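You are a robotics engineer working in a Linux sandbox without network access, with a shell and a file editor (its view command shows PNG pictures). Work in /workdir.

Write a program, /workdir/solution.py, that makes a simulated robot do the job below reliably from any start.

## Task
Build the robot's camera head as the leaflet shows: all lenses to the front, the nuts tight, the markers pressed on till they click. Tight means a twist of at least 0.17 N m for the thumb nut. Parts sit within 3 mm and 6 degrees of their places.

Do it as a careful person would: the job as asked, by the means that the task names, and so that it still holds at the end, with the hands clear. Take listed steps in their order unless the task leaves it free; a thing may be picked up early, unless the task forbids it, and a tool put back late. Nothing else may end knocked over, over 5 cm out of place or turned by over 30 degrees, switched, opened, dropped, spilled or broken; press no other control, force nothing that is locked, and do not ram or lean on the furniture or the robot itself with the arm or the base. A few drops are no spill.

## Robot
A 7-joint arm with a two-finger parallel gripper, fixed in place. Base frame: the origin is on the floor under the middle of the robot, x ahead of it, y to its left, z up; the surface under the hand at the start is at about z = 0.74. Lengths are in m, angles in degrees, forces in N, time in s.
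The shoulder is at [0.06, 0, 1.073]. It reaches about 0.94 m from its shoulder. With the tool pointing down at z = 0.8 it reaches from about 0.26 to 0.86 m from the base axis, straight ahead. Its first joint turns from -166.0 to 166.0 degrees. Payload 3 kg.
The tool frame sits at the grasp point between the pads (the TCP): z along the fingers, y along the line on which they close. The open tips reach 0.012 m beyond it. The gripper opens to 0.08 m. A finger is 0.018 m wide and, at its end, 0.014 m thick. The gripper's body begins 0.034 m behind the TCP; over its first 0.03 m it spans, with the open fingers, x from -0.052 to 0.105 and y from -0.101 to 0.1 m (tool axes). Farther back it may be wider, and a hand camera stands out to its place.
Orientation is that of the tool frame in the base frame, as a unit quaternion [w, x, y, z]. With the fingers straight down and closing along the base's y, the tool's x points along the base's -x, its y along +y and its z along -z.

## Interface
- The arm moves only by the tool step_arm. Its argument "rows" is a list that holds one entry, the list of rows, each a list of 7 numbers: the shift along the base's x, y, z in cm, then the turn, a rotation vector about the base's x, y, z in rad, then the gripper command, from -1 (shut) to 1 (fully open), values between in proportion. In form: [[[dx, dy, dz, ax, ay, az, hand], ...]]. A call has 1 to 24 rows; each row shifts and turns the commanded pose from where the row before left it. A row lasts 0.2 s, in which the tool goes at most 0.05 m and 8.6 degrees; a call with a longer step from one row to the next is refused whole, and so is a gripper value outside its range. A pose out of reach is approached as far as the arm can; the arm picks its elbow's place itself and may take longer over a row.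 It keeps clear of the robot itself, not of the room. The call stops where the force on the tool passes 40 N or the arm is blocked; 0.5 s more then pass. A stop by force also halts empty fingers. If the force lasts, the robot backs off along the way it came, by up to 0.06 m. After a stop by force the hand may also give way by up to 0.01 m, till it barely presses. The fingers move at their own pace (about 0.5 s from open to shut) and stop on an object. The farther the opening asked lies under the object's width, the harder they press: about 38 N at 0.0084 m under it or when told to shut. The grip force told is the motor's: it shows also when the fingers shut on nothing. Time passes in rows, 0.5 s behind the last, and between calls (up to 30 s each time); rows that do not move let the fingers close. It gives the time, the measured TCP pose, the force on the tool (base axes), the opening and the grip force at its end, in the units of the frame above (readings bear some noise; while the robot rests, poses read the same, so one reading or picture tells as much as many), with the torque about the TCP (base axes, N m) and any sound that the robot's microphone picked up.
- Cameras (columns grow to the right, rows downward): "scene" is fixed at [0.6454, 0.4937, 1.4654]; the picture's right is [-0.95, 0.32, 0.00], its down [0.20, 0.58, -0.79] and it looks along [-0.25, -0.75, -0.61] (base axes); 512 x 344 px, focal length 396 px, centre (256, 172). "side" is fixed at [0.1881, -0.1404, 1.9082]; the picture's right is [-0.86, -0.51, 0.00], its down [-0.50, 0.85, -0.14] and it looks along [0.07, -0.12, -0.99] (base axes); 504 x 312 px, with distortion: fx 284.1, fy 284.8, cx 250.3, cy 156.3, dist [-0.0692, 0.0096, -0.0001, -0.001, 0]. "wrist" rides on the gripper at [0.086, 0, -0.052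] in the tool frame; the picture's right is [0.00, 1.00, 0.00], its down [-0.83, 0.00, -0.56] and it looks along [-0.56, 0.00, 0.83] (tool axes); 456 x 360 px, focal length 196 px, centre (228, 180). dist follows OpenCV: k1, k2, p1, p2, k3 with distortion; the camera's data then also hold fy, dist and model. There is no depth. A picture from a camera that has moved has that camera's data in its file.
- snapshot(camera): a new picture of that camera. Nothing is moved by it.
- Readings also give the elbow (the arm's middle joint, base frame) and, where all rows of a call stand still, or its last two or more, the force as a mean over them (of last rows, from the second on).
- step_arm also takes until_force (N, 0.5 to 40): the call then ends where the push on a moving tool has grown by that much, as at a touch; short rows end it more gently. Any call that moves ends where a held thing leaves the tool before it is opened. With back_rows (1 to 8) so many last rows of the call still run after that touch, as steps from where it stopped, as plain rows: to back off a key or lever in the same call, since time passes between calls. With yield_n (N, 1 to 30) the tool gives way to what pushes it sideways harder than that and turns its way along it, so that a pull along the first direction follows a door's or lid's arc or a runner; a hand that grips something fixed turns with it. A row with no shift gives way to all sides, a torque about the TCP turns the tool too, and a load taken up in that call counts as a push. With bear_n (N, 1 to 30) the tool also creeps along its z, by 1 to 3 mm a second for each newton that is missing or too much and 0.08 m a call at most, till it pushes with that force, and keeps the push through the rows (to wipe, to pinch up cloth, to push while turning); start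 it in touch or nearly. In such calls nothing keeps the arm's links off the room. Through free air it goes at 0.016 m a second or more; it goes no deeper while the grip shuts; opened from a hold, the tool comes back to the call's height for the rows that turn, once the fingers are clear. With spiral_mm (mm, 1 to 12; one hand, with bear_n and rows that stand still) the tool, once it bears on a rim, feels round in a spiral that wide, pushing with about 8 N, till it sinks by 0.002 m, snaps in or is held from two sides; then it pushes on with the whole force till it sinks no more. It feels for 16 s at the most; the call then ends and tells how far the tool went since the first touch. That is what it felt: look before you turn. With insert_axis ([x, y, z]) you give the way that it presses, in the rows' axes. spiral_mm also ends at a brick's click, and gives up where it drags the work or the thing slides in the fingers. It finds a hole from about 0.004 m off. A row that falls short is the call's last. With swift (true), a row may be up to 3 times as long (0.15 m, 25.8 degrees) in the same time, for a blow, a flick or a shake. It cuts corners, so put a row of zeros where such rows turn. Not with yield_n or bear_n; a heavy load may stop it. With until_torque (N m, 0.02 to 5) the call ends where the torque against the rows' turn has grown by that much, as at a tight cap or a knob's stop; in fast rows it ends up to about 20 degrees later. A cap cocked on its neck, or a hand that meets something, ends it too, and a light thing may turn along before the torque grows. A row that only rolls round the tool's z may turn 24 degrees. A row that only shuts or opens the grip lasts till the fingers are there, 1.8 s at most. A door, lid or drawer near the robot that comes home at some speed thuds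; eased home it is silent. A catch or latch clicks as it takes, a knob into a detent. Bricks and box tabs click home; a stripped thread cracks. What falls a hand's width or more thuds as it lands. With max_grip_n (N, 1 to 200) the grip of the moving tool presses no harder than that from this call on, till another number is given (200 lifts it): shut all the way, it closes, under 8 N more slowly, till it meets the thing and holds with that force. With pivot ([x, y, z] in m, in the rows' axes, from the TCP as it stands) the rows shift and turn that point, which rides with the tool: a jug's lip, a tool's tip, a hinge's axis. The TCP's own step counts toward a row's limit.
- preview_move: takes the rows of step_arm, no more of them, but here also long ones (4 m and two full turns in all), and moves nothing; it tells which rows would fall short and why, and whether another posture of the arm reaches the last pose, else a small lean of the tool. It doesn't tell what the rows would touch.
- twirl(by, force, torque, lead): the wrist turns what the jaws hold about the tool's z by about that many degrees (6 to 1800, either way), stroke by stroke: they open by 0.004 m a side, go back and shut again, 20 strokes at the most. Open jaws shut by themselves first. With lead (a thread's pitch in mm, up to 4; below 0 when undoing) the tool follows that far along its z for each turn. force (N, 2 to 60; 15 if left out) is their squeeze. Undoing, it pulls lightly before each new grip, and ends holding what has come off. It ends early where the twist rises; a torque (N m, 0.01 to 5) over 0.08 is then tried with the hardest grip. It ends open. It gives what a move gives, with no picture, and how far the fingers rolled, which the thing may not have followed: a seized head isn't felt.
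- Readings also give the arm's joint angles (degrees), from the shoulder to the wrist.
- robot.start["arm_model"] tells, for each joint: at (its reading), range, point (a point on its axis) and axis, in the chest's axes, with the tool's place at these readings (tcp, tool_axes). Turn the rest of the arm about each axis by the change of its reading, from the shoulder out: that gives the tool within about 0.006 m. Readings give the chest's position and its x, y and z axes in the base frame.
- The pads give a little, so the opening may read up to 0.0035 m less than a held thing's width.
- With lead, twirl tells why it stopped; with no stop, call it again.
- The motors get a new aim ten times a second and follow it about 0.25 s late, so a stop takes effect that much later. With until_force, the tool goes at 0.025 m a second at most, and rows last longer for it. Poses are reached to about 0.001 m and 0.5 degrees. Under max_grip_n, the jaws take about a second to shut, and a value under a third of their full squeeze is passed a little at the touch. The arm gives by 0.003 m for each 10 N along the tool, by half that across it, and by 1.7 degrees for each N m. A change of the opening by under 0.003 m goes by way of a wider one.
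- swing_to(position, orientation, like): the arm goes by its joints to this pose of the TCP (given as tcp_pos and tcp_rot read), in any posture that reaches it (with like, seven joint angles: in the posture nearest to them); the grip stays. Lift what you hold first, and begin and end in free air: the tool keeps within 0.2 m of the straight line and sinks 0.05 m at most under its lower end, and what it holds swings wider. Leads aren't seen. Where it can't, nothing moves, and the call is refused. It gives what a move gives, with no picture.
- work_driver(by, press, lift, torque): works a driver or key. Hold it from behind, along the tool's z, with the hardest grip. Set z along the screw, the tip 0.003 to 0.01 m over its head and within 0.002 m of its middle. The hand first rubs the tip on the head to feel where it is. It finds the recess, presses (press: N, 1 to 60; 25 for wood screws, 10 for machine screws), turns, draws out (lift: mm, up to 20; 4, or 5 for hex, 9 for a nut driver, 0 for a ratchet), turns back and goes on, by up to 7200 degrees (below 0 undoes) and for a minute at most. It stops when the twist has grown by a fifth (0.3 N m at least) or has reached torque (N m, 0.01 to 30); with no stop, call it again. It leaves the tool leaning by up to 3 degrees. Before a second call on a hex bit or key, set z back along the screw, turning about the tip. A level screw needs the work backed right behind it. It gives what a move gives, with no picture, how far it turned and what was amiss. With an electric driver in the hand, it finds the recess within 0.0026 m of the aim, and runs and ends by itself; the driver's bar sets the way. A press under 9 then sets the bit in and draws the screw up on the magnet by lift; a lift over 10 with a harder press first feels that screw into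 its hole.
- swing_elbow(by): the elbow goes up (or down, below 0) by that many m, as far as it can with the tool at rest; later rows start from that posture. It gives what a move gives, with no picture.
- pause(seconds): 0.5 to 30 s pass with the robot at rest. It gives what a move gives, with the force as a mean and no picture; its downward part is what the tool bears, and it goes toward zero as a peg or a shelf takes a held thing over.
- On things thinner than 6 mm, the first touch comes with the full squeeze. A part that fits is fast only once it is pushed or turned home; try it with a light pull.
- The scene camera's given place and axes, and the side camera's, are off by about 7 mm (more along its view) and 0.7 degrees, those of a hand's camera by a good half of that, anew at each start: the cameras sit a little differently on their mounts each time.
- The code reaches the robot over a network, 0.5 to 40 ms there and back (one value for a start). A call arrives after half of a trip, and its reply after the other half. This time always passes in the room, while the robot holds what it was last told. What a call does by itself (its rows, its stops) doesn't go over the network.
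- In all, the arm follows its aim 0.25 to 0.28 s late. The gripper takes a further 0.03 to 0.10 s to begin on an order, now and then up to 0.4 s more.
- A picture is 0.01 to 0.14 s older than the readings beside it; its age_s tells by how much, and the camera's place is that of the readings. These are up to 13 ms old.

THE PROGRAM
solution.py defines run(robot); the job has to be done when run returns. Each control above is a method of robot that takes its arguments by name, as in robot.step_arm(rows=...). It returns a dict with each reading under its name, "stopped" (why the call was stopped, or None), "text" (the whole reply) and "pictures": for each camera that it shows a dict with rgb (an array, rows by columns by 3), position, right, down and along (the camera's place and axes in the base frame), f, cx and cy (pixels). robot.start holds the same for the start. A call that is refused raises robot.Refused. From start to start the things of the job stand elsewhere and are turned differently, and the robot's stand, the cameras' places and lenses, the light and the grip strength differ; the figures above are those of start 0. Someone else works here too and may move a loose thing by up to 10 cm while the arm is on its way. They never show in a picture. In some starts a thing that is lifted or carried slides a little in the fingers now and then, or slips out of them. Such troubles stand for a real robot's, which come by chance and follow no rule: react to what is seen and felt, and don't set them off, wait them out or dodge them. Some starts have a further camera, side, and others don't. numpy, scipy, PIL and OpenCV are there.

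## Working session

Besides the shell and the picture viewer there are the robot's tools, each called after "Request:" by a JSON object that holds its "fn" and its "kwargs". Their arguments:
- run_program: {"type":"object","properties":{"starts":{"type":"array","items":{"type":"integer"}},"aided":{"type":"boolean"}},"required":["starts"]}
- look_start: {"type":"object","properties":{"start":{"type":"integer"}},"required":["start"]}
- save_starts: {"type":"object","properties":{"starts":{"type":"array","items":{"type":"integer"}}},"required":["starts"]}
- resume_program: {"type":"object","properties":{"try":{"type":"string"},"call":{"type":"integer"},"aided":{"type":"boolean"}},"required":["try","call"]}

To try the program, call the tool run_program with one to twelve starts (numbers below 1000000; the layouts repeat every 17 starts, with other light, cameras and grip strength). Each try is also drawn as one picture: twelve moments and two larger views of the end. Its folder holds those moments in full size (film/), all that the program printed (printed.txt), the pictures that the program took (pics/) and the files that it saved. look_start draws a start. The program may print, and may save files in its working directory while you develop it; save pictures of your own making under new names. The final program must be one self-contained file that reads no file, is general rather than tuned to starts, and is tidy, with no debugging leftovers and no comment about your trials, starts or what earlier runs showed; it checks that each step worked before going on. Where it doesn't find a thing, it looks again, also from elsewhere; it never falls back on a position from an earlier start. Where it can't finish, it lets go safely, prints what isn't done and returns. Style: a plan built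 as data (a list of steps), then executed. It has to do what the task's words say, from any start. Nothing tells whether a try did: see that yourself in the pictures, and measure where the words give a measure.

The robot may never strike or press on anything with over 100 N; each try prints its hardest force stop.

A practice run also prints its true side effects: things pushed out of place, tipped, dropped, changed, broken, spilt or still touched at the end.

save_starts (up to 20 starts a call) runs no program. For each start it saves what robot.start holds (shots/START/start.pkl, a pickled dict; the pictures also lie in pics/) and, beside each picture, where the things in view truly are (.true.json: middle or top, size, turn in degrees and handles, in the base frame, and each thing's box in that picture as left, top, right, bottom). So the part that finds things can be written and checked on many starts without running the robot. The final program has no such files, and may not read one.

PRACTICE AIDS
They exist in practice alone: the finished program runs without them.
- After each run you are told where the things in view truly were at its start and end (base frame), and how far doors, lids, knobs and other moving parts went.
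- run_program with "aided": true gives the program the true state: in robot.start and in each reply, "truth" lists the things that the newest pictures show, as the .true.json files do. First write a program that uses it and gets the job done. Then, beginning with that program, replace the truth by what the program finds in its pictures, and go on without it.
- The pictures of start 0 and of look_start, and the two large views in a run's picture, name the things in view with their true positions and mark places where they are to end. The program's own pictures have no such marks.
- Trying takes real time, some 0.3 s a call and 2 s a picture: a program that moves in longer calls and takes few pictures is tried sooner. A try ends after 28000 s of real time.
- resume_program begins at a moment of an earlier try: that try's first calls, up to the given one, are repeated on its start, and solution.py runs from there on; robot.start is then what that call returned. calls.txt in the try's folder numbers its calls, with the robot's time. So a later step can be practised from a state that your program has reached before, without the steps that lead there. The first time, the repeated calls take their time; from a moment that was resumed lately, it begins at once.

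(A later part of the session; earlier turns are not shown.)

```bash
cd /workdir && cat src/g_eyes.py
```

```text
# ---------------------------------------------------------------- keeping track of the things

Sighting = namedtuple("Sighting", "quality kind pose evidence")
SURE, GOOD, CLEAR_LEAD = 0.3, 0.5, 15.0
ASKEW = slack(20, 20, 3, 6, 6, 20)


@functools.cache
def rest_models(kind):
    return [kind.model] + [Model(moved(kind.model.solids, rest), 1.0) for rest in rests(kind)[1:]]


def table_places(view, height):
    """The spots of the table's top that the view shows."""
    tone = cv2.GaussianBlur(tones(view.raw), (0, 0), 1.5)
    places = view.on_level(np.stack(np.meshgrid(*map(np.arange, view.size)), -1), height)[..., :2]
    near = np.linalg.norm(places - SHOULDER[:2], axis=-1) < 1.1
    greenness = -tone[..., 1] - tone[..., 2]
    colour = np.median(tone[near & (greenness > np.percentile(greenness[near], 70))], axis=0)
    mask = near & (np.linalg.norm((tone - colour) * [0.2, 1, 1], axis=-1) < 0.09)
    mask = cv2.morphologyEx(mask.astype(np.uint8), cv2.MORPH_OPEN, np.ones((5, 5)))
    _, labels, stats, _ = cv2.connectedComponentsWithStats(mask)
    areas = stats[1:, cv2.CC_STAT_AREA]
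    return places[np.isin(labels, 1 + np.flatnonzero(areas > 0.04 * areas.max()))].astype(np.float32)


def within(kind, a, b, millimetres, degrees):
    """Whether two poses of a thing differ by less than so much."""
    middle = frame(kind.body)
    return bool(np.all(np.less(apart(kind.turned_like(a, b) @ middle, b @ middle), (millimetres, degrees))))


class Bench:
    """What the robot knows of the table and the things on it."""

    def __init__(self, arm):
        self.arm, self.things, self.shunned, self.table = arm, [], [], 0.74
        self.gain, self.correction = np.ones(3), np.eye(4)
        self.outline = np.zeros((0, 2), np.float32)

    def all(self, kind):
        return [thing for thing in self.things if thing.kind is kind]

    def present(self, *without):
        """The things whose places are known."""
        return [thing for thing in self.things if not thing.lost and thing not in without]

    # ---- the table

    def learn_table(self, views):
        hull = cv2.convexHull(np.vstack([self.outline] + [table_places(view, self.table) for view in views]))
        self.outline = cv2.approxPolyDP(hull, 0.01, True)[:, 0]

    def inside_table(self, points):
        """How far the points are from the table's edge, below zero beyond it."""
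        sides = ConvexHull(self.outline).equations
        return -(points[..., :2] @ sides[:, :2].T + sides[:, 2]).max(-1)

    def walls(self):
        """Points up the table's edges, but for the one at the robot: a wall may stand there."""
        corners = cv2.boxPoints(cv2.minAreaRect(self.outline))
        edges = sorted((np.linspace(a, b, 40) for a, b in zip(corners, np.roll(corners, 1, axis=0))),
                       key=lambda edge: radius(edge.mean(0)))
        return np.array([(x, y, self.table + z) for x, y in np.vstack(edges[1:]) for z in np.arange(0, 0.6, 0.05)])

    def room(self, *without):
        standing = [thing for thing in self.present(*without) if thing.host is not self.arm]
        return Room([apply(thing.pose, thing.kind.skin) for thing in standing] + [self.walls()], self.table, self.shunned)

    def tallest(self):
        """The height under which all but the leaflet stays, whether its place is known or not."""
        return max([self.table + STUD_TOP * MM] + [apply(thing.pose, thing.kind.model.corners)[:, 2].max() for thing in self.present()
                                                   if thing.kind is not LEAFLET and thing.host is not self.arm])

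    def free_spots(self, thing):
        """Some places in easy reach where there is room for the thing and the hand, the best first."""
        spots = np.array([polar(r, bearing, self.table) for r in np.arange(0.4, 0.7, 0.03) for bearing in range(-110, 111, 3)])
        clear = np.minimum(cKDTree(self.room(thing).points[:, :2]).query(spots[:, :2])[0], 1.5 * self.inside_table(spots))
        clear -= thing.kind.model.radius
        worth = np.minimum(clear, 0.1) - 0.04 * np.linalg.norm(spots - thing.middle, axis=1)
        worth -= 0.15 * np.abs([radius(spot) - 0.52 for spot in spots])
        chosen = []
        for index in np.argsort(-worth):
            if clear[index] > 0.02 and all(np.linalg.norm(spots[index] - other) > 0.07 for other in chosen):
                chosen.append(spots[index])
        return chosen[:8]

    # ---- the hand's camera

    def look(self):
        picture = self.arm.robot.snapshot(camera="wrist")["pictures"]["wrist"]
        hand = (hand_in_view(round(self.arm.width)), self.arm.pose)
        return View(picture, [hand]).balanced(self.gain, self.correction)

    def learn_colours(self, views):
        """Takes the table's known colour as the measure of the camera's cast."""
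        pixels = np.vstack([view.raw[:220:4, ::4].reshape(-1, 3) for view in views])
        greenness = -tones(pixels)[:, 1:].sum(1)
        self.gain = np.array(COLOURS["table"]) / np.median(pixels[greenness > np.percentile(greenness, 60)], axis=0)

    def balanced(self, views):
        return [view.balanced(self.gain, self.correction) for view in views]

    def calibrate(self, base, near, far, height=None):
        """Learns from views of the base how the camera sits on the hand. Tells whether that worked."""
        def solve(pose, views, spans):
            free = slack(20, 20, 10 * (height is None), yaw=10)
            return fit(BASE.model, pose, self.balanced(views), free, spans, mount=slack(4, 4, 4, 0.6, 0.6, 0.6))

        start = base.pose if height is None else on_floor(BASE, base.pose, height)
        best = max((solve(start @ alike, near, (10, 7, 5, 3, 2, 1.5, 1)) for alike in BASE.lookalikes),
                   key=lambda result: result.support)
        if best.support < 0.65:
            return False
        self.correction = best.correction
        far = [view for view in self.balanced(far) if fit(BASE.model, best.pose, [view], slack(), (2,)).support > 0.4]
        best = solve(best.pose, near + far, (3, 2, 1.5, 1, 1))
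        self.correction, self.table = best.correction, best.pose[2, 3]
        base.put(best.pose)
        return True

    # ---- weighing a guess. The thing, where given, is the known one that the guess stands for.

    def others(self, pose, thing):
        """The kinds and poses of all else. Where the thing bears others, they have moved along with it."""
        whole = thing.root if thing and thing.kind.big else None
        return [(other.kind, pose @ inverse(thing.pose) @ other.pose if other.root is whole else other.pose)
                for other in self.present(thing)]

    def match(self, kind, pose, views, thing=None, free=FLAT, spans=(6, 3, 1.5, 1), pivot=None, most=400):
        """Fits a thing to the views from a guess. Tells how good the match is and how much speaks for it."""
        middle = apply(pose, kind.model.middle)
        sights = [(view.eye, middle + 0.08 * unit(middle - view.eye)) for view in views]
        others = [(other.model, place) for other, place in self.others(pose, thing) if any(
            distance_to_line(apply(place, other.model.middle), *sight) < kind.model.radius + other.model.radius for sight in sights)]
        if kind.round and pivot is None:
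            free = free * np.r_[1, 1, 1, np.abs(pose[:3, 2]) < 0.95]
        result = fit(kind.model, pose, views, free, spans, others, pivot, most=most)
        quality = result.support * likeness(kind.model, result.pose, views, others) * min(1, result.length / 30)
        return Sighting(quality, kind, kind.turned_like(result.pose, pose), result.length * (result.support - 0.45))

    def taken(self, kind, pose, thing=None):
        """Whether the place is off the table, or filled by something that is known."""
        points = apply(pose, kind.skin[::max(1, len(kind.skin) // 200)])
        for other, place in self.others(pose, thing):
            local, corners = apply(inverse(place), points), other.model.corners
            filled = ((local > corners.min(0) - MM) & (local < corners.max(0) + MM)).all(1)
            if filled.any() and other.ledge and not (kind.big and thing is None):
                filled = other.model.contains(local, MM)
            if filled.mean() > 0.25:
                return True
        return self.inside_table(points.mean(0)) < 0

    def grounded(self, kind, pose):
        """The pose, raised or lowered till a small part stands on the table or on the big thing that lies there."""
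        if kind.big:
            return pose
        over = apply(pose, kind.body) * [1, 1, 0] + 2 * UP
        rays = unit(np.array([(x, y, -250) for x in (-1, 1) for y in (-1, 1)]))
        runs = [thing.kind.model.cast(apply(inverse(thing.pose), over), rays @ thing.pose[:3, :3])[0]
                for thing in self.present() if thing.kind.ledge]
        return on_floor(kind, pose, max([self.table] + [2 - np.sort(run)[2] for run in runs]))

    def ways(self, thing, views, free):
        """How well each of the ways in which the thing might lie there fits the views, the best first."""
        kind, found = thing.kind, []
        poses = [thing.pose @ alike for alike in kind.lookalikes]
        if thing.tumbled and not kind.big:
            spot = spot_under(kind, thing.pose)
            poses += [self.grounded(kind, spot @ turn("z", yaw) @ rest) for rest in rests(kind) for yaw in range(0, 360, 90)]
        for sighting in sorted((self.match(kind, pose, views, thing, free) for pose in poses), key=lambda way: -way.evidence):
            if not any(within(kind, sighting.pose, better.pose, 8, 25) for better in found):
                found.append(sighting)
        return found

    # ---- searching

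    def evidence(self, views, middle, half, floor):
        """The evidence over a level, open to a search but for what is off the table or behind the leaflet."""
        evidence = Evidence(views, middle, half, floor, 4 * MM, LEVELS)
        evidence.open = self.inside_table(evidence.places) > 0
        for leaflet in self.all(LEAFLET):
            local = (evidence.places - leaflet.pose[:2, 3]) @ leaflet.pose[:2, :2]
            evidence.open &= (np.abs(local[:, 0]) > 0.21) | (local[:, 1] < 0)
        return evidence

    def floors(self, views, middle, half, ledges):
        """The evidence over the table round a point, and over such ledges there."""
        near = [thing for thing in self.present() if thing.kind in ledges
                and np.linalg.norm((thing.middle - middle)[:2]) < half + thing.kind.model.radius]
        return [self.evidence(views, middle, half, self.table)] + [
            self.evidence(views, thing.middle, thing.kind.model.radius + 0.02, thing.pose[2, 3] + thing.kind.ledge * MM)
            for thing in near]

    def sightings(self, kind, floors, views, thing=None, tumbled=False):
        """The free places at which the views may show such a thing, the likeliest first."""
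        found, highest = [], np.inf if tumbled or kind.big else self.table + (TRAY_TOP + 1) * MM
        for number, evidence in itertools.product(range(len(rests(kind)) if tumbled else 1), floors):
            rest, model = rests(kind)[number], rest_models(kind)[number]
            step = 3 if kind is LEAFLET else 6 if model.radius > 0.05 else 15
            turns = range(0, kind.period if abs(rest[2, 2]) > 0.5 else 360, step)
            poses = (self.grounded(kind, spot @ rest) for _, spot in search(model, evidence, turns, 24))
            poses = (pose for pose in poses if pose[2, 3] < highest and not self.taken(kind, pose, thing))
            for pose in itertools.islice(poses, 3 if kind.big or number else 9):
                near = nearest_views(views, kind.model, pose, 4)
                matches = [self.match(kind, pose @ alike, near, thing, spans=(5, 3, 1.5), most=120)
                           for alike in kind.lookalikes[:1 if number else None] if near]
                found += sorted(matches, key=lambda sighting: sighting.evidence)[-1:]
        return sorted((sighting for sighting in found if not self.taken(kind, sighting.pose, thing)),
                      key=lambda sighting: -sighting.quality)

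    def find(self, thing, views, middle, half):
        """The places round a point at which the views may show this thing, the likeliest first."""
        if thing.kind.big:
            heights = {thing.pose[2, 3]} | ({self.table, self.table + RAILS * MM} if thing.kind is TOP_PLATE else set())
            floors = [self.evidence(views, middle, half + thing.kind.model.radius, height) for height in heights]
        else:
            floors = self.floors(views, middle, half, (TRAY, STAND, BASE, TOP_PLATE) if thing.tumbled else (TRAY,))
        return self.sightings(thing.kind, floors, views, thing, thing.tumbled)

    def take_stock(self, wanted, views, least=SURE, tumbled=False):
        """Adds the wanted things that are still missing, the big ones first. Returns the kinds that it can't find."""
        def missing():
            return list(Counter(wanted) - Counter(thing.kind for thing in self.things))

        def admit(kinds, floors):
            found = [sighting for kind in kinds for sighting in self.sightings(kind, floors, views, tumbled=tumbled)]
            for quality, kind, pose, _ in sorted(found, key=lambda sighting: -sighting.quality):
                if quality > least and kind in missing() and not self.taken(kind, pose):
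                    self.things.append(Thing(kind, pose, tumbled and not kind.big))

        if LEAFLET in missing():
            admit([LEAFLET], [Evidence(views, SHOULDER, 1.1, self.table, 6 * MM, [0])])
        low, high = self.outline.min(0), self.outline.max(0)
        table = self.evidence(views, (low + high) / 2, (high - low).max() / 2 + 0.05, self.table)
        admit([kind for kind in missing() if kind.big and kind is not LEAFLET], [table])
        trays = [self.evidence(views, tray.middle, 0.13, self.table + TRAY_TOP * MM) for tray in self.all(TRAY)]
        admit([kind for kind in missing() if not kind.big], [table, *trays])
        return missing()

    def follow(self, thing, view):
        """Finds the thing anew in the view. Tells whether it was still about in its place."""
        kind, before = thing.kind, thing.pose
        best = self.match(kind, before, [view], thing, spans=(8, 4, 2, 1.5, 1))
        if best.quality < GOOD:
            best = max([best, *self.find(thing, [view], thing.middle, 0.14)], key=lambda sighting: sighting.quality)
        if best.quality < SURE:
            thing.lost = True
            raise Mishap(f"the {kind.name} is not where it was")
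        thing.shift(kind.turned_like(best.pose, before))
        stayed = within(kind, thing.pose, before, 4, 6)
        thing.examined &= stayed
        return stayed

    def review(self, views, fallen):
        """Finds out whether a fallen part has shifted or toppled its loose neighbours."""
        for thing in self.present(fallen):
            if thing.host is None and not thing.kind.big and np.linalg.norm(thing.middle - fallen.middle) < 0.15:
                seen = self.match(thing.kind, thing.pose, views, thing)
                if seen.quality > GOOD and seen.evidence > CLEAR_LEAD:
                    thing.shift(seen.pose)
                elif seen.quality < SURE and seen.evidence < -CLEAR_LEAD:
                    thing.come_loose(thing.pose, lost=True)

    def notice(self, view, thing):
        """Follows a loose part that has come to lie next to the thing. Tells whether there is one."""
        loose = [other for other in self.things if other.host is None and not other.kind.big and other is not thing
                 and np.linalg.norm(other.middle - thing.middle) < 0.22]
        floors = self.floors([view], thing.middle, 0.1, ())
        for kind in dict.fromkeys(other.kind for other in loose):
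            for quality, _, pose, evidence in self.sightings(kind, floors, [view])[:1]:
                gone = [other for other in loose if other.kind is kind and self.match(kind, other.pose, [view], other).quality < SURE]
                if quality > GOOD and evidence > CLEAR_LEAD and gone:
                    other = min(gone, key=lambda other: apart(other.pose, pose)[0])
                    other.put(pose)
                    other.examined = other.lost = False
                    return True
        return False
```

```bash
cd /workdir && cat src/f_bench.py
```

```text
# ---------------------------------------------------------------- room for the hand

class Thing:
    """One thing on the table. It rides with its host, be that another thing or the arm."""

    def __init__(self, kind, pose, tumbled=False):
        self.kind, self.steps, self.tumbled = kind, [], tumbled
        self.lost = self.examined = False
        self.put(pose)

    def put(self, pose, host=None):
        local = pose if host is None else inverse(host.pose) @ pose
        self.host, self.local = host, frame(local[:3, 3], Rotation.from_matrix(local[:3, :3]).as_matrix())

    @property
    def pose(self):
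        return self.local if self.host is None else self.host.pose @ self.local

    @property
    def middle(self):
        return apply(self.pose, self.kind.model.middle)

    @property
    def seated(self):
        return isinstance(self.host, Thing)

    @property
    def root(self):
        return self.host if self.seated else self

    def shift(self, pose):
        """Takes the thing to be at this pose, and moves the whole that it is part of along."""
        self.root.put(pose @ inverse(self.pose) @ self.root.pose)

    def come_loose(self, pose, lost=False):
        """It may lie in any way now, about at this pose, and whatever was done with it is undone."""
        self.put(pose)
        self.steps, self.lost, self.tumbled, self.examined = [], lost, True, False


@functools.lru_cache(maxsize=256)
def hand_boxes(opening):
    """The hand as boxes in tool axes: a range in mm along x, y and z for each."""
    half = opening / 2
    slices = [(9, 0, 15.5, (3, 12)), (9, 0, 17, (-6, 3)), (10, 0, 20, (-13, -6)), (10, 1, 23, (-20, -13)),
              (10.5, 2, 26, (-34, -20))]
    fingers = [((-x, x), (s * (half + inner), s * (half + outer))[::s], z)
               for x, inner, outer, z in slices for s in (-1, 1)]
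    return np.array(fingers + [((-21, 21), (-102, 102), (-60, -34)), ((-32, 32), (-102, 102), (-110, -60)),
                               ((-52, -21), (-35, 35), (-85, -46)), ((21, 107), (-20, 20), (-85, -46)),
                               ((-95, 95), (-95, 95), (-270, -110))])


def hang(tool, boxes):
    """How far the boxes reach down below the grasp point."""
    return -MM * (boxes * tool[2, :3, None]).min(2).sum(1).min()


def distances(points, boxes):
    """The distance of each point from each box."""
    return np.sqrt((np.maximum(np.abs(points[:, None] - boxes.mean(2)) - np.ptp(boxes, axis=2) / 2, 0) ** 2).sum(2))


class Room:
    """The table and the things on it, as the hand has to keep clear of them. It shuns poses at which it has failed."""

    CELL = 16.0

    def __init__(self, skins, table, shunned=()):
        self.points, self.table, self.shunned, self.stances = np.vstack(skins), table, shunned, {}
        cells, self.cell_of = np.unique((self.points / MM / self.CELL).round(), axis=0, return_inverse=True)
        self.cells = cells * self.CELL * MM

    def headroom(self, tool, boxes):
        return (tool[2, 3] - hang(tool, boxes) - self.table) / MM

    def gap(self, tool, boxes, enough=12.0):
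        """The least distance in mm, up to enough, between the boxes that ride with the tool and the things."""
        back, margin = inverse(tool), enough + 0.87 * self.CELL
        cells = apply(back, self.cells) / MM
        close = ((boxes.min((0, 2)) - margin < cells) & (cells < boxes.max((0, 2)) + margin)).all(1)
        near = distances(cells[close], boxes) < margin
        close[close] = near.any(1)
        if not close.any():
            return enough
        return min(enough, distances(apply(back, self.points[close[self.cell_of]]) / MM, boxes[near.any(0)]).min())

    def clearance(self, tool, boxes, enough):
        """The same, the table included."""
        return min(self.gap(tool, boxes, enough), self.headroom(tool, boxes))


# ---------------------------------------------------------------- the ways in which a part can lie

def on_floor(kind, pose, floor=0.0):
    return shifted(pose, (floor - apply(pose, kind.model.corners)[:, 2].min()) * UP)


def tipped(kind, pose, axis, degrees):
    """The part tipped about a level axis, still on the floor."""
    return on_floor(kind, twist(np.r_[0, 0, 0, np.radians(degrees) * axis]) @ pose)


def middle_height(kind, pose):
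    return apply(pose, kind.model.middle)[2]


def tip_between(kind, a, b):
    """By how many degrees the part is tipped from one pose to the other."""
    ups = (a @ kind.turns)[:, 2, :3]
    return np.degrees(np.arccos(np.clip((ups @ b[2, :3]).max(), -1, 1)))


@functools.cache
def rests(kind):
    """The poses in which a thing lies still on a floor, its body over the origin, the upright one first."""
    found, axes = [np.eye(4)], np.eye(3)[:1 if kind.round else 2]
    tips = [("x", 90), ("x", 180), ("x", -90), ("y", 90), ("y", -90)] if kind.grips else []
    for tip in tips:
        pose = on_floor(kind, turn(*tip))
        for step in [2] * 45 + [0.5] * 4:
            pose = min([pose] + [tipped(kind, pose, axis, s * step) for axis in axes for s in (-1, 1)],
                       key=lambda other: middle_height(kind, other))
        firm = all(middle_height(kind, tipped(kind, pose, axis, s * 8)) > middle_height(kind, pose) for axis in axes for s in (-1, 1))
        if firm and all(tip_between(kind, pose, other) > 20 for other in found):
            found.append(shifted(pose, -apply(pose, kind.body) * [1, 1, 0]))
    return found


def rest_of(kind, pose):
    return int(np.argmin([tip_between(kind, rest, pose) for rest in rests(kind)]))


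def spot_under(kind, pose):
    """The level frame on which the part, in its nearest rest, comes nearest to this pose."""
    rest = rests(kind)[rest_of(kind, pose)]
    same = max(pose @ kind.turns, key=lambda same: same[2, :3] @ rest[2, :3])
    return frame(apply(pose, kind.body)) @ turn("z", heading(same @ inverse(rest)))


def settled(kind, pose, floor):
    """The pose into which the part sinks when it is let go on a floor."""
    return on_floor(kind, spot_under(kind, pose) @ rests(kind)[rest_of(kind, pose)], floor)


# ---------------------------------------------------------------- planning grasps and ways

Grasp = namedtuple("Grasp", "tool middle width cost")
Stance = namedtuple("Stance", "cost pose tool opening")
Route = namedtuple("Route", "cost grasp pick place final")
NO_STANCE, NO_ROUTE = Stance(np.inf, None, None, None), Route(np.inf, None, None, None, False)
HOVER, RELEASE = 35.0, 5.0
STEEPEST, DETOUR = 70.0, 8.0
# To merely move a part, the hand may stand askew to its faces: (leaning aside, turned about the vertical).
SQUARE = ((0, 0),)
SKEWS = SQUARE + tuple((s * side, s * yaw) for side, yaw in ((6, 0), (12, 0), (0, 15), (0, 30), (0, 45)) for s in (-1, 1))


def cheapest(options):
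    return min(options, key=lambda option: option.cost)


@functools.cache
def grasps(kind):
    """Every way to hold a part: the tool's pose in the part's own axes."""
    found, part = [], Room([kind.skin], -1.0)
    angles = [*range(-24, 25, 6), *range(30, 331, 10)]
    for grip in kind.grips:
        axis, first = {"x": (np.eye(3)[0], -UP), "y": (np.eye(3)[1], -UP), "z": (UP, np.eye(3)[0])}[grip.axis]
        sides = (1,) if grip.axis != "z" and len(kind.turns) > 1 else (1, -1)
        for (rank, (x, z)), side, angle in itertools.product(enumerate(grip.spots), sides, angles):
            axes = frame(np.array(grip.middle) * MM, np.c_[np.cross(side * axis, first), side * axis, first])
            tool = axes @ turn("y", angle) @ at(-x, 0, -z)
            if part.gap(tool, hand_boxes(grip.width + 6), 3.0) > 2:
                found.append(Grasp(tool, axes[:3, 3], grip.width, grip.cost + 1.5 * min(rank, 2) + abs(x)))
    return found


def lean_of(tool):
    return np.degrees(np.arccos(np.clip(-tool[..., 2, 2], -1, 1)))


def footings(kind, grasp):
    """The rests in which the grasp can leave the part on a floor, tipped no more than it takes: (tip, pose) for each."""
    found, boxes = {}, hand_boxes(grasp.width + 14)
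    for (number, rest), tip in itertools.product(enumerate(rests(kind)), (0, 6, -6, 12, -12, 18, -18, 24, -24)):
        tools = rest @ kind.turns @ grasp.tool
        best = (lean_of(tools) + 500 * np.abs(tools[:, 2, 1])).argmin()
        pose, axis = rest @ kind.turns[best], tools[best, :3, 1]
        if number not in found and abs(axis[2]) < 0.1 and lean_of(tools[best]) < STEEPEST + abs(tip):
            tool = tipped(kind, pose, axis, tip) @ grasp.tool
            heights = [middle_height(kind, tipped(kind, pose, axis, share * tip)) for share in (0, 0.5, 1, 1.5, 1.6)]
            if tool[2, 3] - hang(tool, boxes) > 1.2 * MM and (np.diff(heights) >= 0).all():
                found[number] = abs(tip), tipped(kind, pose, axis, tip)
    return found


@functools.cache
def turning_chart(kind):
    """The footings of all grasps, and for each rest how often the part must be turned over to stand upright."""
    chart = [footings(kind, grasp) for grasp in grasps(kind)]
    turns = [0] + [np.inf] * (len(rests(kind)) - 1)
    for found in chart * 3:
        for number, (tip, _) in found.items():
            if tip == 0:
                turns[number] = min(turns[number], 1 + min(turns[other] for other in found))
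    return chart, turns


def lean_cost(degrees):
    return degrees / 5 + (degrees / 25) ** 2


def roll_cost(tool):
    """Grows as the last joint nears the ends of its range."""
    return (wrap(azimuth(tool[:3, 3]) - heading(tool) - 135) / 120) ** 4


def way_out(pose):
    """The line along which the hand comes to and leaves a part that has this pose."""
    return pose[:3, 2] if pose[2, 2] > 0.9 else UP


def crowding(tool, line, opening, room):
    """How tight it is for the hand along a line to this pose: infinite where there is no room."""
    boxes = hand_boxes(opening)
    gap = min(12.0, 2.5 * room.headroom(tool, boxes) - 1.5)
    for back in (0, 10, 22, HOVER):
        gap = gap if gap < 1 else room.gap(shifted(tool, back * MM * line), boxes, gap)
    if gap < 1:
        return np.inf
    return 30 / gap - 2.5 + 30 * sum(np.less(apart(tool, pose), (8, 15)).all() for pose in room.shunned)


def breadth(kind, pose, grasp, tool):
    """How wide in mm the part is for fingers that come at it askew."""
    offsets = (apply(pose, kind.skin) - apply(pose, grasp.middle)) / MM
    return round(2 * np.abs(offsets[np.abs(offsets @ np.cross(UP, tool[:3, 1])) < 18] @ tool[:3, 1]).max())


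def best_stance(kind, pose, grasp, room, margins, skews=SQUARE):
    """The best of the like ways to have the part at this pose in that grasp."""
    key = pose.tobytes(), id(grasp), margins, skews
    if key in room.stances:
        return room.stances[key]
    options, best = [], NO_STANCE
    for same, (side, yaw) in itertools.product(pose @ kind.turns, skews):
        tool = same @ grasp.tool
        if abs(tool[2, 1]) < 0.45 and lean_of(tool) < STEEPEST:
            middle = apply(same, grasp.middle)
            tool = shifted(turn("z", yaw) @ shifted(tool, -middle), middle) @ turn("x", side)
            options.append((lean_cost(lean_of(tool)) + abs(side) + abs(yaw) / 3 + roll_cost(tool), same, tool, yaw))
    for least, same, tool, yaw in sorted(options, key=lambda option: option[0]):
        if least + 2.5 >= best.cost:
            break
        strain, line = posture(tool)[1], way_out(same)
        if strain < np.inf and posture(shifted(tool, (HOVER + 15) * MM * line))[1] < np.inf:
            width = breadth(kind, same, grasp, tool) if yaw else grasp.width
            for rank, margin in enumerate(margins):
                if least + strain + rank + 1 < best.cost and width + margin <= FULL_OPENING:
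                    cost = least + strain + rank + crowding(tool, line, width + margin, room)
                    best = cheapest([best, Stance(cost, same, tool, width + margin)])
    room.stances[key] = best
    return best


def plumb(point, opening, room):
    """The best pose of the hand with its fingers straight down and its grasp point here."""
    tools = [tool_pose(point, yaw) for yaw in range(0, 360, 15)]
    return min(tools, key=lambda tool: posture(tool)[1] + roll_cost(tool) + crowding(tool, UP, opening, room))


def plan_route(kind, pose, options, room, skews=SQUARE):
    """The best way to take a part from its pose, given options of (grasp, goal, cost)."""
    ranked, best = [], NO_ROUTE
    for grasp, goal, extra in options:
        leans = [lean_of(end @ kind.turns @ grasp.tool).min() for end in (pose, goal)]
        if max(leans) < STEEPEST:
            ranked.append((extra + grasp.cost + sum(map(lean_cost, leans)), extra + grasp.cost, grasp, goal))
    for least, cost, grasp, goal in sorted(ranked, key=lambda option: option[0]):
        if least + 4 >= best.cost:
            break
        pick = best_stance(kind, pose, grasp, room, (14, 7), skews)
        if cost + pick.cost < best.cost:
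            place = best_stance(kind, goal, grasp, room, (RELEASE,))
            best = cheapest([best, Route(cost + pick.cost + place.cost, grasp, pick, place, False)])
    return best


def turning_options(kind, number, spots):
    """The options to take a part from this rest and leave it at one of the spots on a better side."""
    chart, turns = turning_chart(kind)
    for grasp, found in zip(grasps(kind), chart):
        better = [(tip, pose, turns[other]) for other, (tip, pose) in found.items() if turns[other] < turns[number]]
        if number in found and found[number][0] <= 6:
            for (tip, pose, left), (rank, spot), yaw in itertools.product(better, enumerate(spots), range(0, 360, 45)):
                goal = shifted(turn("z", azimuth(spot) + yaw - heading(pose @ grasp.tool)) @ pose, spot)
                yield grasp, goal, tip / 3 + rank / 2 + DETOUR * left


def plan_direct(kind, pose, seat, room):
    return plan_route(kind, pose, [(grasp, seat, 0) for grasp in grasps(kind)], room)._replace(final=True)


def plan_next(kind, pose, seat, room, spots):
    """The next route for a part: into its seat or over onto a better side.

    Where it lies awkwardly for that, it is first put on a free spot, turned as suits best."""
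    number = rest_of(kind, pose)
    turnings = list(turning_options(kind, number, spots))

    def onward(start):
        return plan_route(kind, start, turnings, room) if number else plan_direct(kind, start, seat, room)

    best = onward(pose)
    if best.cost < np.inf and best.pick.cost < 1.5 * DETOUR + lean_cost(min(lean_of(best.pick.tool), 50 if number else 30)):
        return best
    yaws, skews = ([0], SQUARE) if kind.round and abs(pose[2, 2]) > 0.7 else (range(0, 360, 30), SKEWS)
    for tried, spot in enumerate(spots):
        if tried < 2 or best.cost == np.inf:
            goals = [shifted(turn("z", azimuth(spot) + yaw) @ rests(kind)[number], spot) for yaw in yaws]
            costs = [DETOUR + onward(goal).cost for goal in goals]
            options = [(grasp, goal, cost) for goal, cost in zip(goals, costs) if cost < best.cost for grasp in grasps(kind)]
            best = cheapest([best, plan_route(kind, pose, options, room, skews)])
    return best


def raised(pose, z):
    """The pose lifted to a height and drawn towards the middle of the arm's reach, as far as that eases the arm."""
    r, bearing, z = radius(pose[:3, 3]), azimuth(pose[:3, 3]), max(z, pose[2, 3])
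    places = np.linspace((r, bearing), (0.55, np.clip(bearing, -90, 90)), 11)
    options = [frame(polar(*place, z), pose[:3, :3]) for place in places]
    return min(options, key=lambda higher: posture(higher)[1] + apart(higher, options[0])[0] / 80)


def swing_path(first, last):
    """Joint angles in small steps from one posture to another."""
    return np.linspace(first, last, 2 + int(np.abs(last - first) @ [0.5, 0.5, 0.3, 0.3, 0.2, 0.2, 0.15]))


def passable(poses, boxes, room, need):
    return all(room.clearance(pose, boxes, need + 1) >= need for pose in poses)


def plan_way(start, goal, boxes, room, tallest):
    """The lowest clear way between two poses, as the joint angles to swing through once the hand has risen; or None."""
    leaving, coming = (min(room.clearance(pose, boxes, 10.0) - 2, 8.0) for pose in (start, goal))
    lowest = tallest + max(hang(start, boxes), hang(goal, boxes))
    for z in lowest + np.array([0, 25, 50, 75, 100, 130, 160, 200, 250, 300, 360]) * MM:
        top, over = raised(start, z), raised(goal, z)
        (first, _), (last, _) = posture(top), posture(over)
        if first is not None and last is not None and passable(straight(start, top), boxes, room, leaving) \
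                and passable(straight(goal, over), boxes, room, coming):
            path = swing_path(first, last)
            if passable(map(reached, path), boxes, room, 14.0):
                return path
    return None


def vantages(point, bearing, tilt, distance, boxes, room):
    """Poses from which the hand's camera sees the point about along this bearing and tilt, the best first."""
    options = []
    for aside, lean, off_axis, far in itertools.product(range(-180, 180, 20), range(-30, 31, 15), (8, 22, 36), (1, 1.4, 2, 3)):
        sight = turn("y", -off_axis)[:3, 2]
        tool = tool_pose(point, bearing + aside, lean) @ at(*-(EYE + far * distance * sight))
        cost = abs(aside) / 15 + abs(lean + off_axis - tilt) / 5 + abs(lean) / 15 + abs(off_axis - 22) / 14
        options.append((cost + 6 * (far - 1) + roll_cost(tool), tool))
    return (tool for _, tool in sorted(options, key=lambda option: option[0])
            if posture(tool)[1] < 4 and passable([tool], boxes, room, 22.0))
```

```bash
cd /workdir; cat dev/build.py dev/p.sh dev/cl.py; ls dev; ls -d */ | head -80
```

```text
Marker: reply has 'heard: snap' (<=8N, last 1mm); ball grip pivots if pressed on pin top at 25N -> seat gently first. Thing.put must re-orthonormalise. pics/ of runs<=019 lost in restart; trace now stores pictures in look_NNN.pkl
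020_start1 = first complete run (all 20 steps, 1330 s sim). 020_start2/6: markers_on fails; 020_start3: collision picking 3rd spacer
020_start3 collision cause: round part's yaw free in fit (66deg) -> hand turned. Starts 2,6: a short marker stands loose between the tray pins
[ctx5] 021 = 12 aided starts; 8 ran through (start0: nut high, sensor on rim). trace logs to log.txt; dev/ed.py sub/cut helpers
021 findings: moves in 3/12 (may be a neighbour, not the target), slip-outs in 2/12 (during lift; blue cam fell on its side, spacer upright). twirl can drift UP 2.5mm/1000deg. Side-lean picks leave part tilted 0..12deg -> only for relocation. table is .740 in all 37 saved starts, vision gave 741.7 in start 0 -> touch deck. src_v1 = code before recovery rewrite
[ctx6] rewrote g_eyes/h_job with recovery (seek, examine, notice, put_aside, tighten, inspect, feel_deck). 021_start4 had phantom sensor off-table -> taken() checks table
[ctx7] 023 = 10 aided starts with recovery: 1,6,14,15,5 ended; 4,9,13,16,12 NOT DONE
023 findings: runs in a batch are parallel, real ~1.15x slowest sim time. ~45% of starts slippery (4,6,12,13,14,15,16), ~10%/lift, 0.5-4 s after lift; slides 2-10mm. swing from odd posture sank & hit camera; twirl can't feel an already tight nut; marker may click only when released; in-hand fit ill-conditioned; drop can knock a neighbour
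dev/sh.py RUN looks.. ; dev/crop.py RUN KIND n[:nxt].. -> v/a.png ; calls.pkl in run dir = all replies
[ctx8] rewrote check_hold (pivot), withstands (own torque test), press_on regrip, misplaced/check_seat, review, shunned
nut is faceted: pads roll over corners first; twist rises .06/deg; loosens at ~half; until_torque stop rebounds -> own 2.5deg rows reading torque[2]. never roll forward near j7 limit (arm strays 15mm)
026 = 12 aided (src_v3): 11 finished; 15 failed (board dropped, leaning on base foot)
"""build.py final | dev [stop_step] [extra.py] | resume RUN step_NN|look_NNN [stop_step] [extra.py]"""
import sys,glob,pickle,base64,zlib
src=''.join(open(f).read() for f in sorted(glob.glob('/workdir/src/*.py')))
a=sys.argv[1:]
extra=''.join(open(x).read() for x in a if x.endswith('.py')); a=[x for x in a if not x.endswith('.py')]
if a[0]!='final':
    src+=open('/workdir/dev/trace.py').read()
    if a[0]=='dev' and len(a)>1: src+='\n_S["stop"]=%d\n'%int(a[1])
    if a[0]=='resume':
        s=pickle.load(open('/workdir/runs/%s/%s.pkl'%(a[1],a[2]),'rb')); s.pop('png',0); s.pop('truth',0)
        src+='\n_S["resume"]=_pk.loads(_zl.decompress(_b64.b64decode(%r)))\n_S["stop"]=%d\nBench.learn_table_=Bench.learn_table\nBench.learn_table=lambda b,v:b.learn_table_(v) if v else None\n'%(base64.b64encode(zlib.compress(pickle.dumps(s))).decode(),int(a[3]) if len(a)>3 else 99)
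        src=src.replace('[View(robot.start["pictures"]["scene"])]','[]')
        print('resume at call',s['calls'])
    src+=extra
open('/workdir/solution.py','w').write(src); compile(src,'solution.py','exec'); print(len(src.split('\n')),'lines')
#!/bin/bash
# p.sh [run-number] [egrep pattern] : compact printed.txt
d=$(ls -d /workdir/runs/${1:-}* | tail -1)
grep -v "^       " $d/log.txt | grep -v "until_force.*TOUCH F\|^done" | grep -E "${2:-.}" | sed "s/the tool went since the first touch/went/; s/-0\.0\b/0/g; s/\b0\.0\b/0/g; s/: it sank and bears again, or is held from two sides/ SANK/; s/'insert_axis': \[0, 0, -1\], //; s/  */ /g" | cut -c1-${3:-260}
"""cl.py RUN first last : print calls"""
import pickle,sys,numpy as np
f=open('runs/%s/calls.pkl'%sys.argv[1],'rb'); a,b=map(int,sys.argv[2:4])
while True:
    try: n,c,k,r=pickle.load(f)
    except EOFError: break
    if a<=n<=b:
        rows=np.array(k['rows'][0]) if 'rows' in k else None
        print(n,c,{x:y for x,y in k.items() if x not in('rows','like','orientation','position','insert_axis')},'' if rows is None else '%d rows sum %s'%(len(rows),np.r_[rows[:,:3].sum(0)*10,np.degrees(rows[:,3:6].sum(0))].round(1).tolist()),'| t %.1f'%r['clock'],(np.array(r['tcp_pos'])*1e3).round(1).tolist(),'J',np.round(r['joint angles']).astype(int).tolist(),r['joint angles'][6],'F',r['ft_force'],'Tz',r['torque'][2],'w %.1f'%(r['gripper_width']*1e3),(r['stopped'] or '')[:30])
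C005.npy
P005.npy
build.py
cal.pkl
cal1.py
cal2.py
cl.py
colours.pkl
crop.py
dbg.py
ds.py
e1.py
e2.py
e3.py
e4.py
e5.py
e_arm_old.py
ed.py
hc.py
kin.py
leaf.py
lib.py
m1.py
m2.py
m3.py
m4.py
m5.py
m6.py
p.sh
rl.py
s1.py
s2.py
s3.py
sh.py
show.py
t1.py
t10.py
t11.py
t12.py
t13.py
t14.py
t15.py
t16.py
t17.py
t2.py
t20.py
t21.py
t22.py
t23.py
t24.py
t25.py
t26.py
t27.py
t28.py
t29.py
t3.py
t30.py
t31.py
t4.py
t5.py
t6.py
t7.py
t8.py
t9.py
tools.py
trace.py
u1.py
x1.py
x2.py
xlib.py
dev/
pics/
runs/
shots/
src/
src_v1/
src_v2/
src_v3/
start0/
v/
```

```bash
cd /workdir && cat dev/trace.py dev/rl.py dev/x2.py; df -h . | tail -1
```

```text
# ---- DEV TRACE
import pickle as _pk, time as _time, traceback as _tb, base64 as _b64, zlib as _zl, sys as _sys
_KINDS={k:v for k,v in globals().items() if isinstance(v,Kind)}; _KN={id(v):k for k,v in _KINDS.items()}
_S={'looks':0,'calls':0,'w':None,'quiet':0}
import warnings as _W; _W.filterwarnings('ignore',message='Gimbal')
def _ps(p):
    r=Rotation.from_matrix(p[:3,:3]).as_euler('xyz',degrees=True); return '[%.1f %.1f %.1f|%.1f %.1f %.1f]'%(*(p[:3,3]*1e3),*r)
import builtins as _B
_LOG=open('log.txt','w')
def _log(*a): _B.print('%4d %6.1f'%(_S['calls'],_S['w'].arm.reply['clock']),*a,flush=True,file=_LOG)
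_TR=[]
_CALLS=open('calls.pkl','wb')
def _truth(r):
    T=r.get('truth') or []
    if isinstance(T,dict): T=[t for v in T.values() for t in v]
    _S['truth']=T
    for t in T:
        c=np.array(t.get('centre',[0,0,0])); C=[(np.linalg.norm(c-o['centre']),i) for i,o in enumerate(_TR) if o['name']==t['name']]
        if C and min(C)[0]<.003 and abs(_TR[min(C)[1]].get('tilt',0)-t.get('tilt',0))<5: continue
        if np.linalg.norm(c-_S['w'].arm.pose[:3,3])<.03 and _S['w'].held: continue
        K=[(np.linalg.norm(c-x.middle),x) for x in _S['w'].bench.things if x.kind.name.split()[-1]==t['name'].split()[-1]]
        if K and (min(k[0] for k in K)>.006 or t.get('tilt',0)>20) and 'find the parts' in _S['w'].checked: _log('  TRUTH',t['name'],t['centre'],'yaw',t.get('yaw'),'tilt',t.get('tilt'),'off %.0f'%(min(k[0] for k in K)*1e3))
        _TR.append(t)
def _state(w):
    b=w.bench
    return dict(things=[(_KN[id(t.kind)],t.pose,'arm' if t.host is w.arm else b.things.index(t.host) if t.host in b.things else None,dict(steps=list(t.steps),lost=t.lost,tumbled=t.tumbled,examined=t.examined)) for t in b.things],
        table=b.table,gain=b.gain,correction=b.correction,outline=b.outline,tool=w.arm.pose,width=w.arm.width,calls=_S['calls'],opening=w.arm.opening,checked=list(w.checked),pinch=w.pinch,shunned=list(b.shunned),looks=_S['looks'])
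def _restore(w,s):
    b=w.bench; b.table,b.gain,b.correction,b.outline=s['table'],s['gain'],s['correction'],s['outline']
    b.things=[Thing(_KINDS[k],p) for k,p,_,_ in s['things']]
    for t,(k,p,h,flags) in zip(b.things,s['things']):
        t.__dict__.update(flags)
        if h is not None: t.put(p,w.arm if h=='arm' else b.things[h])
    w.arm.opening,w.checked,w.pinch,b.shunned=s['opening'],s['checked'],s.get('pinch'),s.get('shunned',[]); _S['calls'],_S['looks']=s['calls'],s['looks']
    w.held=next((t for t in b.things if t.host is w.arm),None)
def _wrap(cls,name,after=None,before=None):
    f=getattr(cls,name)
    def g(self,*a,**k):
        c=before(self,*a,**k) if before else None
        r=f(self,*a,**k)
        if after: after(self,r,c,*a,**k)
        return r
    setattr(cls,name,g)
def _after_call(r,control,k):
    _S['calls']+=1; _S.setdefault('tz',[]).append(r['torque'][2])
    t=r['text']; extra=[l for l in t.split('\n') if not l.startswith(('clock','tcp_','ft_force','torque','gripper_','joint angles','elbow','chest','truth','joints allow','mean force'))]
    odd=r.get('stopped') or control!='step_arm' and control!='swing_to' or 'heard' in t or 'bear_n' in k
    if odd: _log('  CALL',control,{a:b for a,b in k.items() if a not in('rows','like','orientation','position','insert_axis')},'|',' '.join(extra).replace('the force on the tool changed by as much as was asked','TOUCH').replace("; the commanded pose now lies on the row's line, as far along as the tool got",'').replace('; the commanded pose is now the measured one','')[:400],'F',r['ft_force'],'T',r['torque'],'z %.1f w %.1f'%(r['tcp_pos'][2]*1e3,r['gripper_width']*1e3))
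def _after_look(b,v,c):
    _S['calls']+=1; _S['looks']+=1; v.number=_S['looks']
    _pk.dump(dict(_state(_S['w']),truth=_S.get('truth'),png=cv2.imencode('.png',v.raw.astype('u1'))[1],told=v.told,focal=v.focal,centre=v.centre),open('look_%03d.pkl'%_S['looks'],'wb'))
_wrap(Bench,'look',_after_look)
def _quiet(cls,name,after):
    f=getattr(cls,name)
    def g(self,*a,**k):
        _S['quiet']+=1; t=_time.process_time()
        try: r=f(self,*a,**k)
        finally: _S['quiet']-=1
        after(self,r,_time.process_time()-t,*a,**k); return r
    setattr(cls,name,g)
def _sg(x): return 'q %.2f e %.0f r%d %s'%(x.quality,x.evidence,rest_of(x.kind,x.pose),_ps(x.pose))
_wrap(Bench,'match',lambda b,r,c,kind,pose,views,*a,**k: _S['quiet'] or _log('  match',kind.name,[v.number for v in views],'q %.2f e %.0f'%(r.quality,r.evidence),'d',_ps(inverse(pose)@r.pose)))
_quiet(Bench,'ways',lambda b,r,t,thing,views,free:_log('  ways',thing.kind.name,[v.number for v in views],'%.1fs'%t,_sg(r[0]),'d',_ps(inverse(thing.pose)@r[0].pose),'| next',[(round(x.evidence),rest_of(x.kind,x.pose)) for x in r[1:3]]))
_quiet(Bench,'find',lambda b,r,t,thing,views,m,half:_log('  FIND',thing.kind.name,[v.number for v in views],half,'%.1fs'%t,[_sg(x) for x in r[:3]]))
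_quiet(Bench,'notice',lambda b,r,t,*a:(r or t>4) and _log('  NOTICE',r,'%.1fs'%t))
_quiet(Bench,'take_stock',lambda b,r,t,*a,**k:_log('  stock missing',[x.name for x in r],'%.1fs'%t))
_quiet(Worker,'check_hold',lambda w,r,t,view:_log('  hold' if r else '  HOLD CHANGED',[view.number],'%.1fs'%t,_ps(w.held.local)))
_quiet(Bench,'review',lambda b,r,t,*a:_log('  review lost:',[x.kind.name for x in b.things if x.lost]))
_wrap(Worker,'withstands',lambda w,r,c,*a:_log('  withstands',r,_S['tz'][c:]),lambda *a:len(_S['tz']))
_wrap(Bench,'calibrate',lambda b,r,c,*a:_log('  calibrate',r,'table %.2f'%(b.table*1e3),'corr',_ps(b.correction)))
_p=plan_next
def plan_next(kind,*a):
    t=_time.process_time(); r=_p(kind,*a)
    _log('  route' if r.final else '  DETOUR',kind.name,'cost %.0f'%r.cost,'%.1fs'%(_time.process_time()-t),r.grasp and 'lean %.0f/%.0f w %d to r%d'%(lean_of(r.pick.tool),lean_of(r.place.tool),r.grasp.width,rest_of(kind,r.place.pose))); return r
_wrap(Worker,'pick',lambda w,r,c,thing,*a,**k:r and _log('  picked',thing.kind.name,'w %.1f'%w.arm.width,'local',_ps(thing.local)))
_wrap(Worker,'lower',lambda w,r,c,*a,**k:_log('  lower short %.2f'%r,'F',w.arm.reply['ft_force'],'off',_ps(inverse(a[0])@w.held.pose)))
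_wrap(Worker,'find_parts',lambda w,r,c,*a:[_B.print('       ',t.kind.name,_ps(t.pose),file=_LOG) for t in w.bench.things])
def _before_step(w,step):
    k=[s.name for s in PLAN].index(step.name); _pk.dump(_state(w),open('step_%02d.pkl'%k,'wb')); _log('STEP',k,step.name); _S['step']=k
    if k>=_S.get('stop',99): raise _Stop()
class _Stop(BaseException): pass
for _a in {s.action for s in PLAN}: _wrap(Worker,_a,None,_before_step)
def _after_init(w,r,c,robot):
    _S['w']=w
    if _S.get('resume'): _restore(w,_S['resume'])
_wrap(Worker,'__init__',_after_init)
_mi=Mishap.__init__
def _mishap(self,*a): _log('MISHAP',*a); Exception.__init__(self,*a)
Mishap.__init__=_mishap
_run=run
class _Spy:
    def __init__(s,r): s._r=r
    def __getattr__(s,n):
        f=getattr(s._r,n)
        if n in('start','Refused'): return f
        def g(**k):
            j0,t0=_S['w'].arm.joints,_S['w'].arm.reply['clock']
            try: r=f(**k)
            except s._r.Refused as e: _log('  REFUSED',n,str(e)[:200],j0.round().tolist(),np.round(k.get('like',0)).tolist()); raise
            if n!='snapshot':
                _pk.dump((_S['calls']+1,n,k,{a:b for a,b in r.items() if a not in('pictures','truth')}),_CALLS); _CALLS.flush()
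            if n=='swing_to' and np.abs(np.array(r['joint angles'])-k['like']).max()>8 and not r['stopped']: _log('  ODD SWING',j0.round().tolist(),np.round(k['like']).tolist(),np.round(r['joint angles']).tolist())
            if n=='snapshot':
                try: _truth(r)
                except Exception as e: _log('truth?',repr(e),str(r.get('truth'))[:200])
            else: _after_call(r,n,k)
            return r
        return g
def print(*a,**k):
    _log('PRINT',*a)
    if a[:1]!=('done:',): _B.print(*a,**k)
    e=_sys.exc_info()[1]
    if e is not None and not isinstance(e,Mishap): _tb.print_exc(file=_LOG); _LOG.flush(); _B.print('BUG',repr(e))
def run(robot):
    try: _run(_Spy(robot)); _B.print('END at %.0f s'%_S['w'].arm.reply['clock'])
    except _Stop: _B.print('stopped as asked')
    except Exception: _tb.print_exc(file=_sys.stdout)
"""offline access to traced runs"""
exec(open('dev/lib.py').read())
import types,os
KINDS={k:v for k,v in globals().items() if isinstance(v,Kind)}
def state(run,n,what='look'): return pickle.load(open('runs/%s/%s_%0*d.pkl'%(run,what,3 if what=='look' else 2,n),'rb'))
def bench_of(s):
    b=Bench(types.SimpleNamespace(pose=s['tool'],width=s['width'])); b.table,b.gain,b.correction,b.outline=s['table'],s['gain'],s['correction'],s['outline'].reshape(-1,2)
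    b.things=[Thing(KINDS[k],p) for k,p,_,_ in s['things']]
    for t,(k,p,h,flags) in zip(b.things,s['things']):
        if isinstance(flags,dict): t.__dict__.update(flags)
        if h is not None: t.put(p,b.arm if h=='arm' else b.things[h])
    return b
def look(run,n,cal=None):
    s=state(run,n); cal=cal or s; T=s['told']
    d=dict(rgb=cv2.imdecode(s['png'],1),position=T[:3,3],right=T[:3,0],down=T[:3,1],along=T[:3,2],f=s['focal'][0],cx=s['centre'][0]+.5,cy=s['centre'][1]+.5)
    v=View(d,[(hand_in_view(round(s['width'])),s['tool'])]).balanced(cal['gain'],cal['correction']); v.number=n; v.tool=s['tool']; return v
def show(run,ns,kinds=None,s=2,cols=3,out='v/a.png',nxt=0):
    ims=[]
    for n in ns:
        v=look(run,n); b=bench_of(state(run,n+nxt)); im=cv2.resize(v.rgb.clip(0,255).astype('u1')[...,::-1],None,fx=s,fy=s,interpolation=cv2.INTER_CUBIC)
        for t in b.things:
            if t.kind is LEAFLET or (kinds is not None and t.kind not in kinds): continue
            o=visible_outline(v,t.kind.model,t.pose,b.neighbours(t.kind,t.pose,[t]),most=600)
            for q in v.project(apply(t.pose,o.points)): cv2.circle(im,tuple(np.round((q+.5)*s*8-4).astype(int)),4,(0,255,255),-1,shift=3)
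        cv2.putText(im,str(n),(5,22),0,.8,(0,0,255),2); ims.append(im)
    ims+=[ims[0]*0]*(-len(ims)%cols); cv2.imwrite(out,np.vstack([np.hstack(ims[i:i+cols]) for i in range(0,len(ims),cols)]))

def run(robot):
    r=robot.start
    def yaw():
        s=robot.snapshot(camera='wrist'); T=s['truth']; T=[t for v in T.values() for t in v] if isinstance(T,dict) else T
        return [(t['name'][:4],t.get('yaw'),t['centre'][2]) for t in T if t['name']=='head base' or t['name']=='thumb nut' and t['centre'][2]>.8]
    def roll(d,n,every=1):
        for k in range(n):
            r=robot.step_arm(rows=[[[0,0,0,0,0,-np.radians(d),-1]]]); t=[r['torque'][2]]
            t.append(robot.pause(seconds=1)['torque'][2])
            q=r['tcp_rot']; _B.print('%+.1f  hand %.1f'%(d,2*np.degrees(np.arctan2(q[2],q[1]))),'Tz',t,yaw() if k%every==0 else '')
            if abs(t[0])>.33: break
    roll(1.5,20,2); roll(-1.5,14,2); roll(1.5,10,2)
/dev/vda        252G  3.6G   78G   5% /
```

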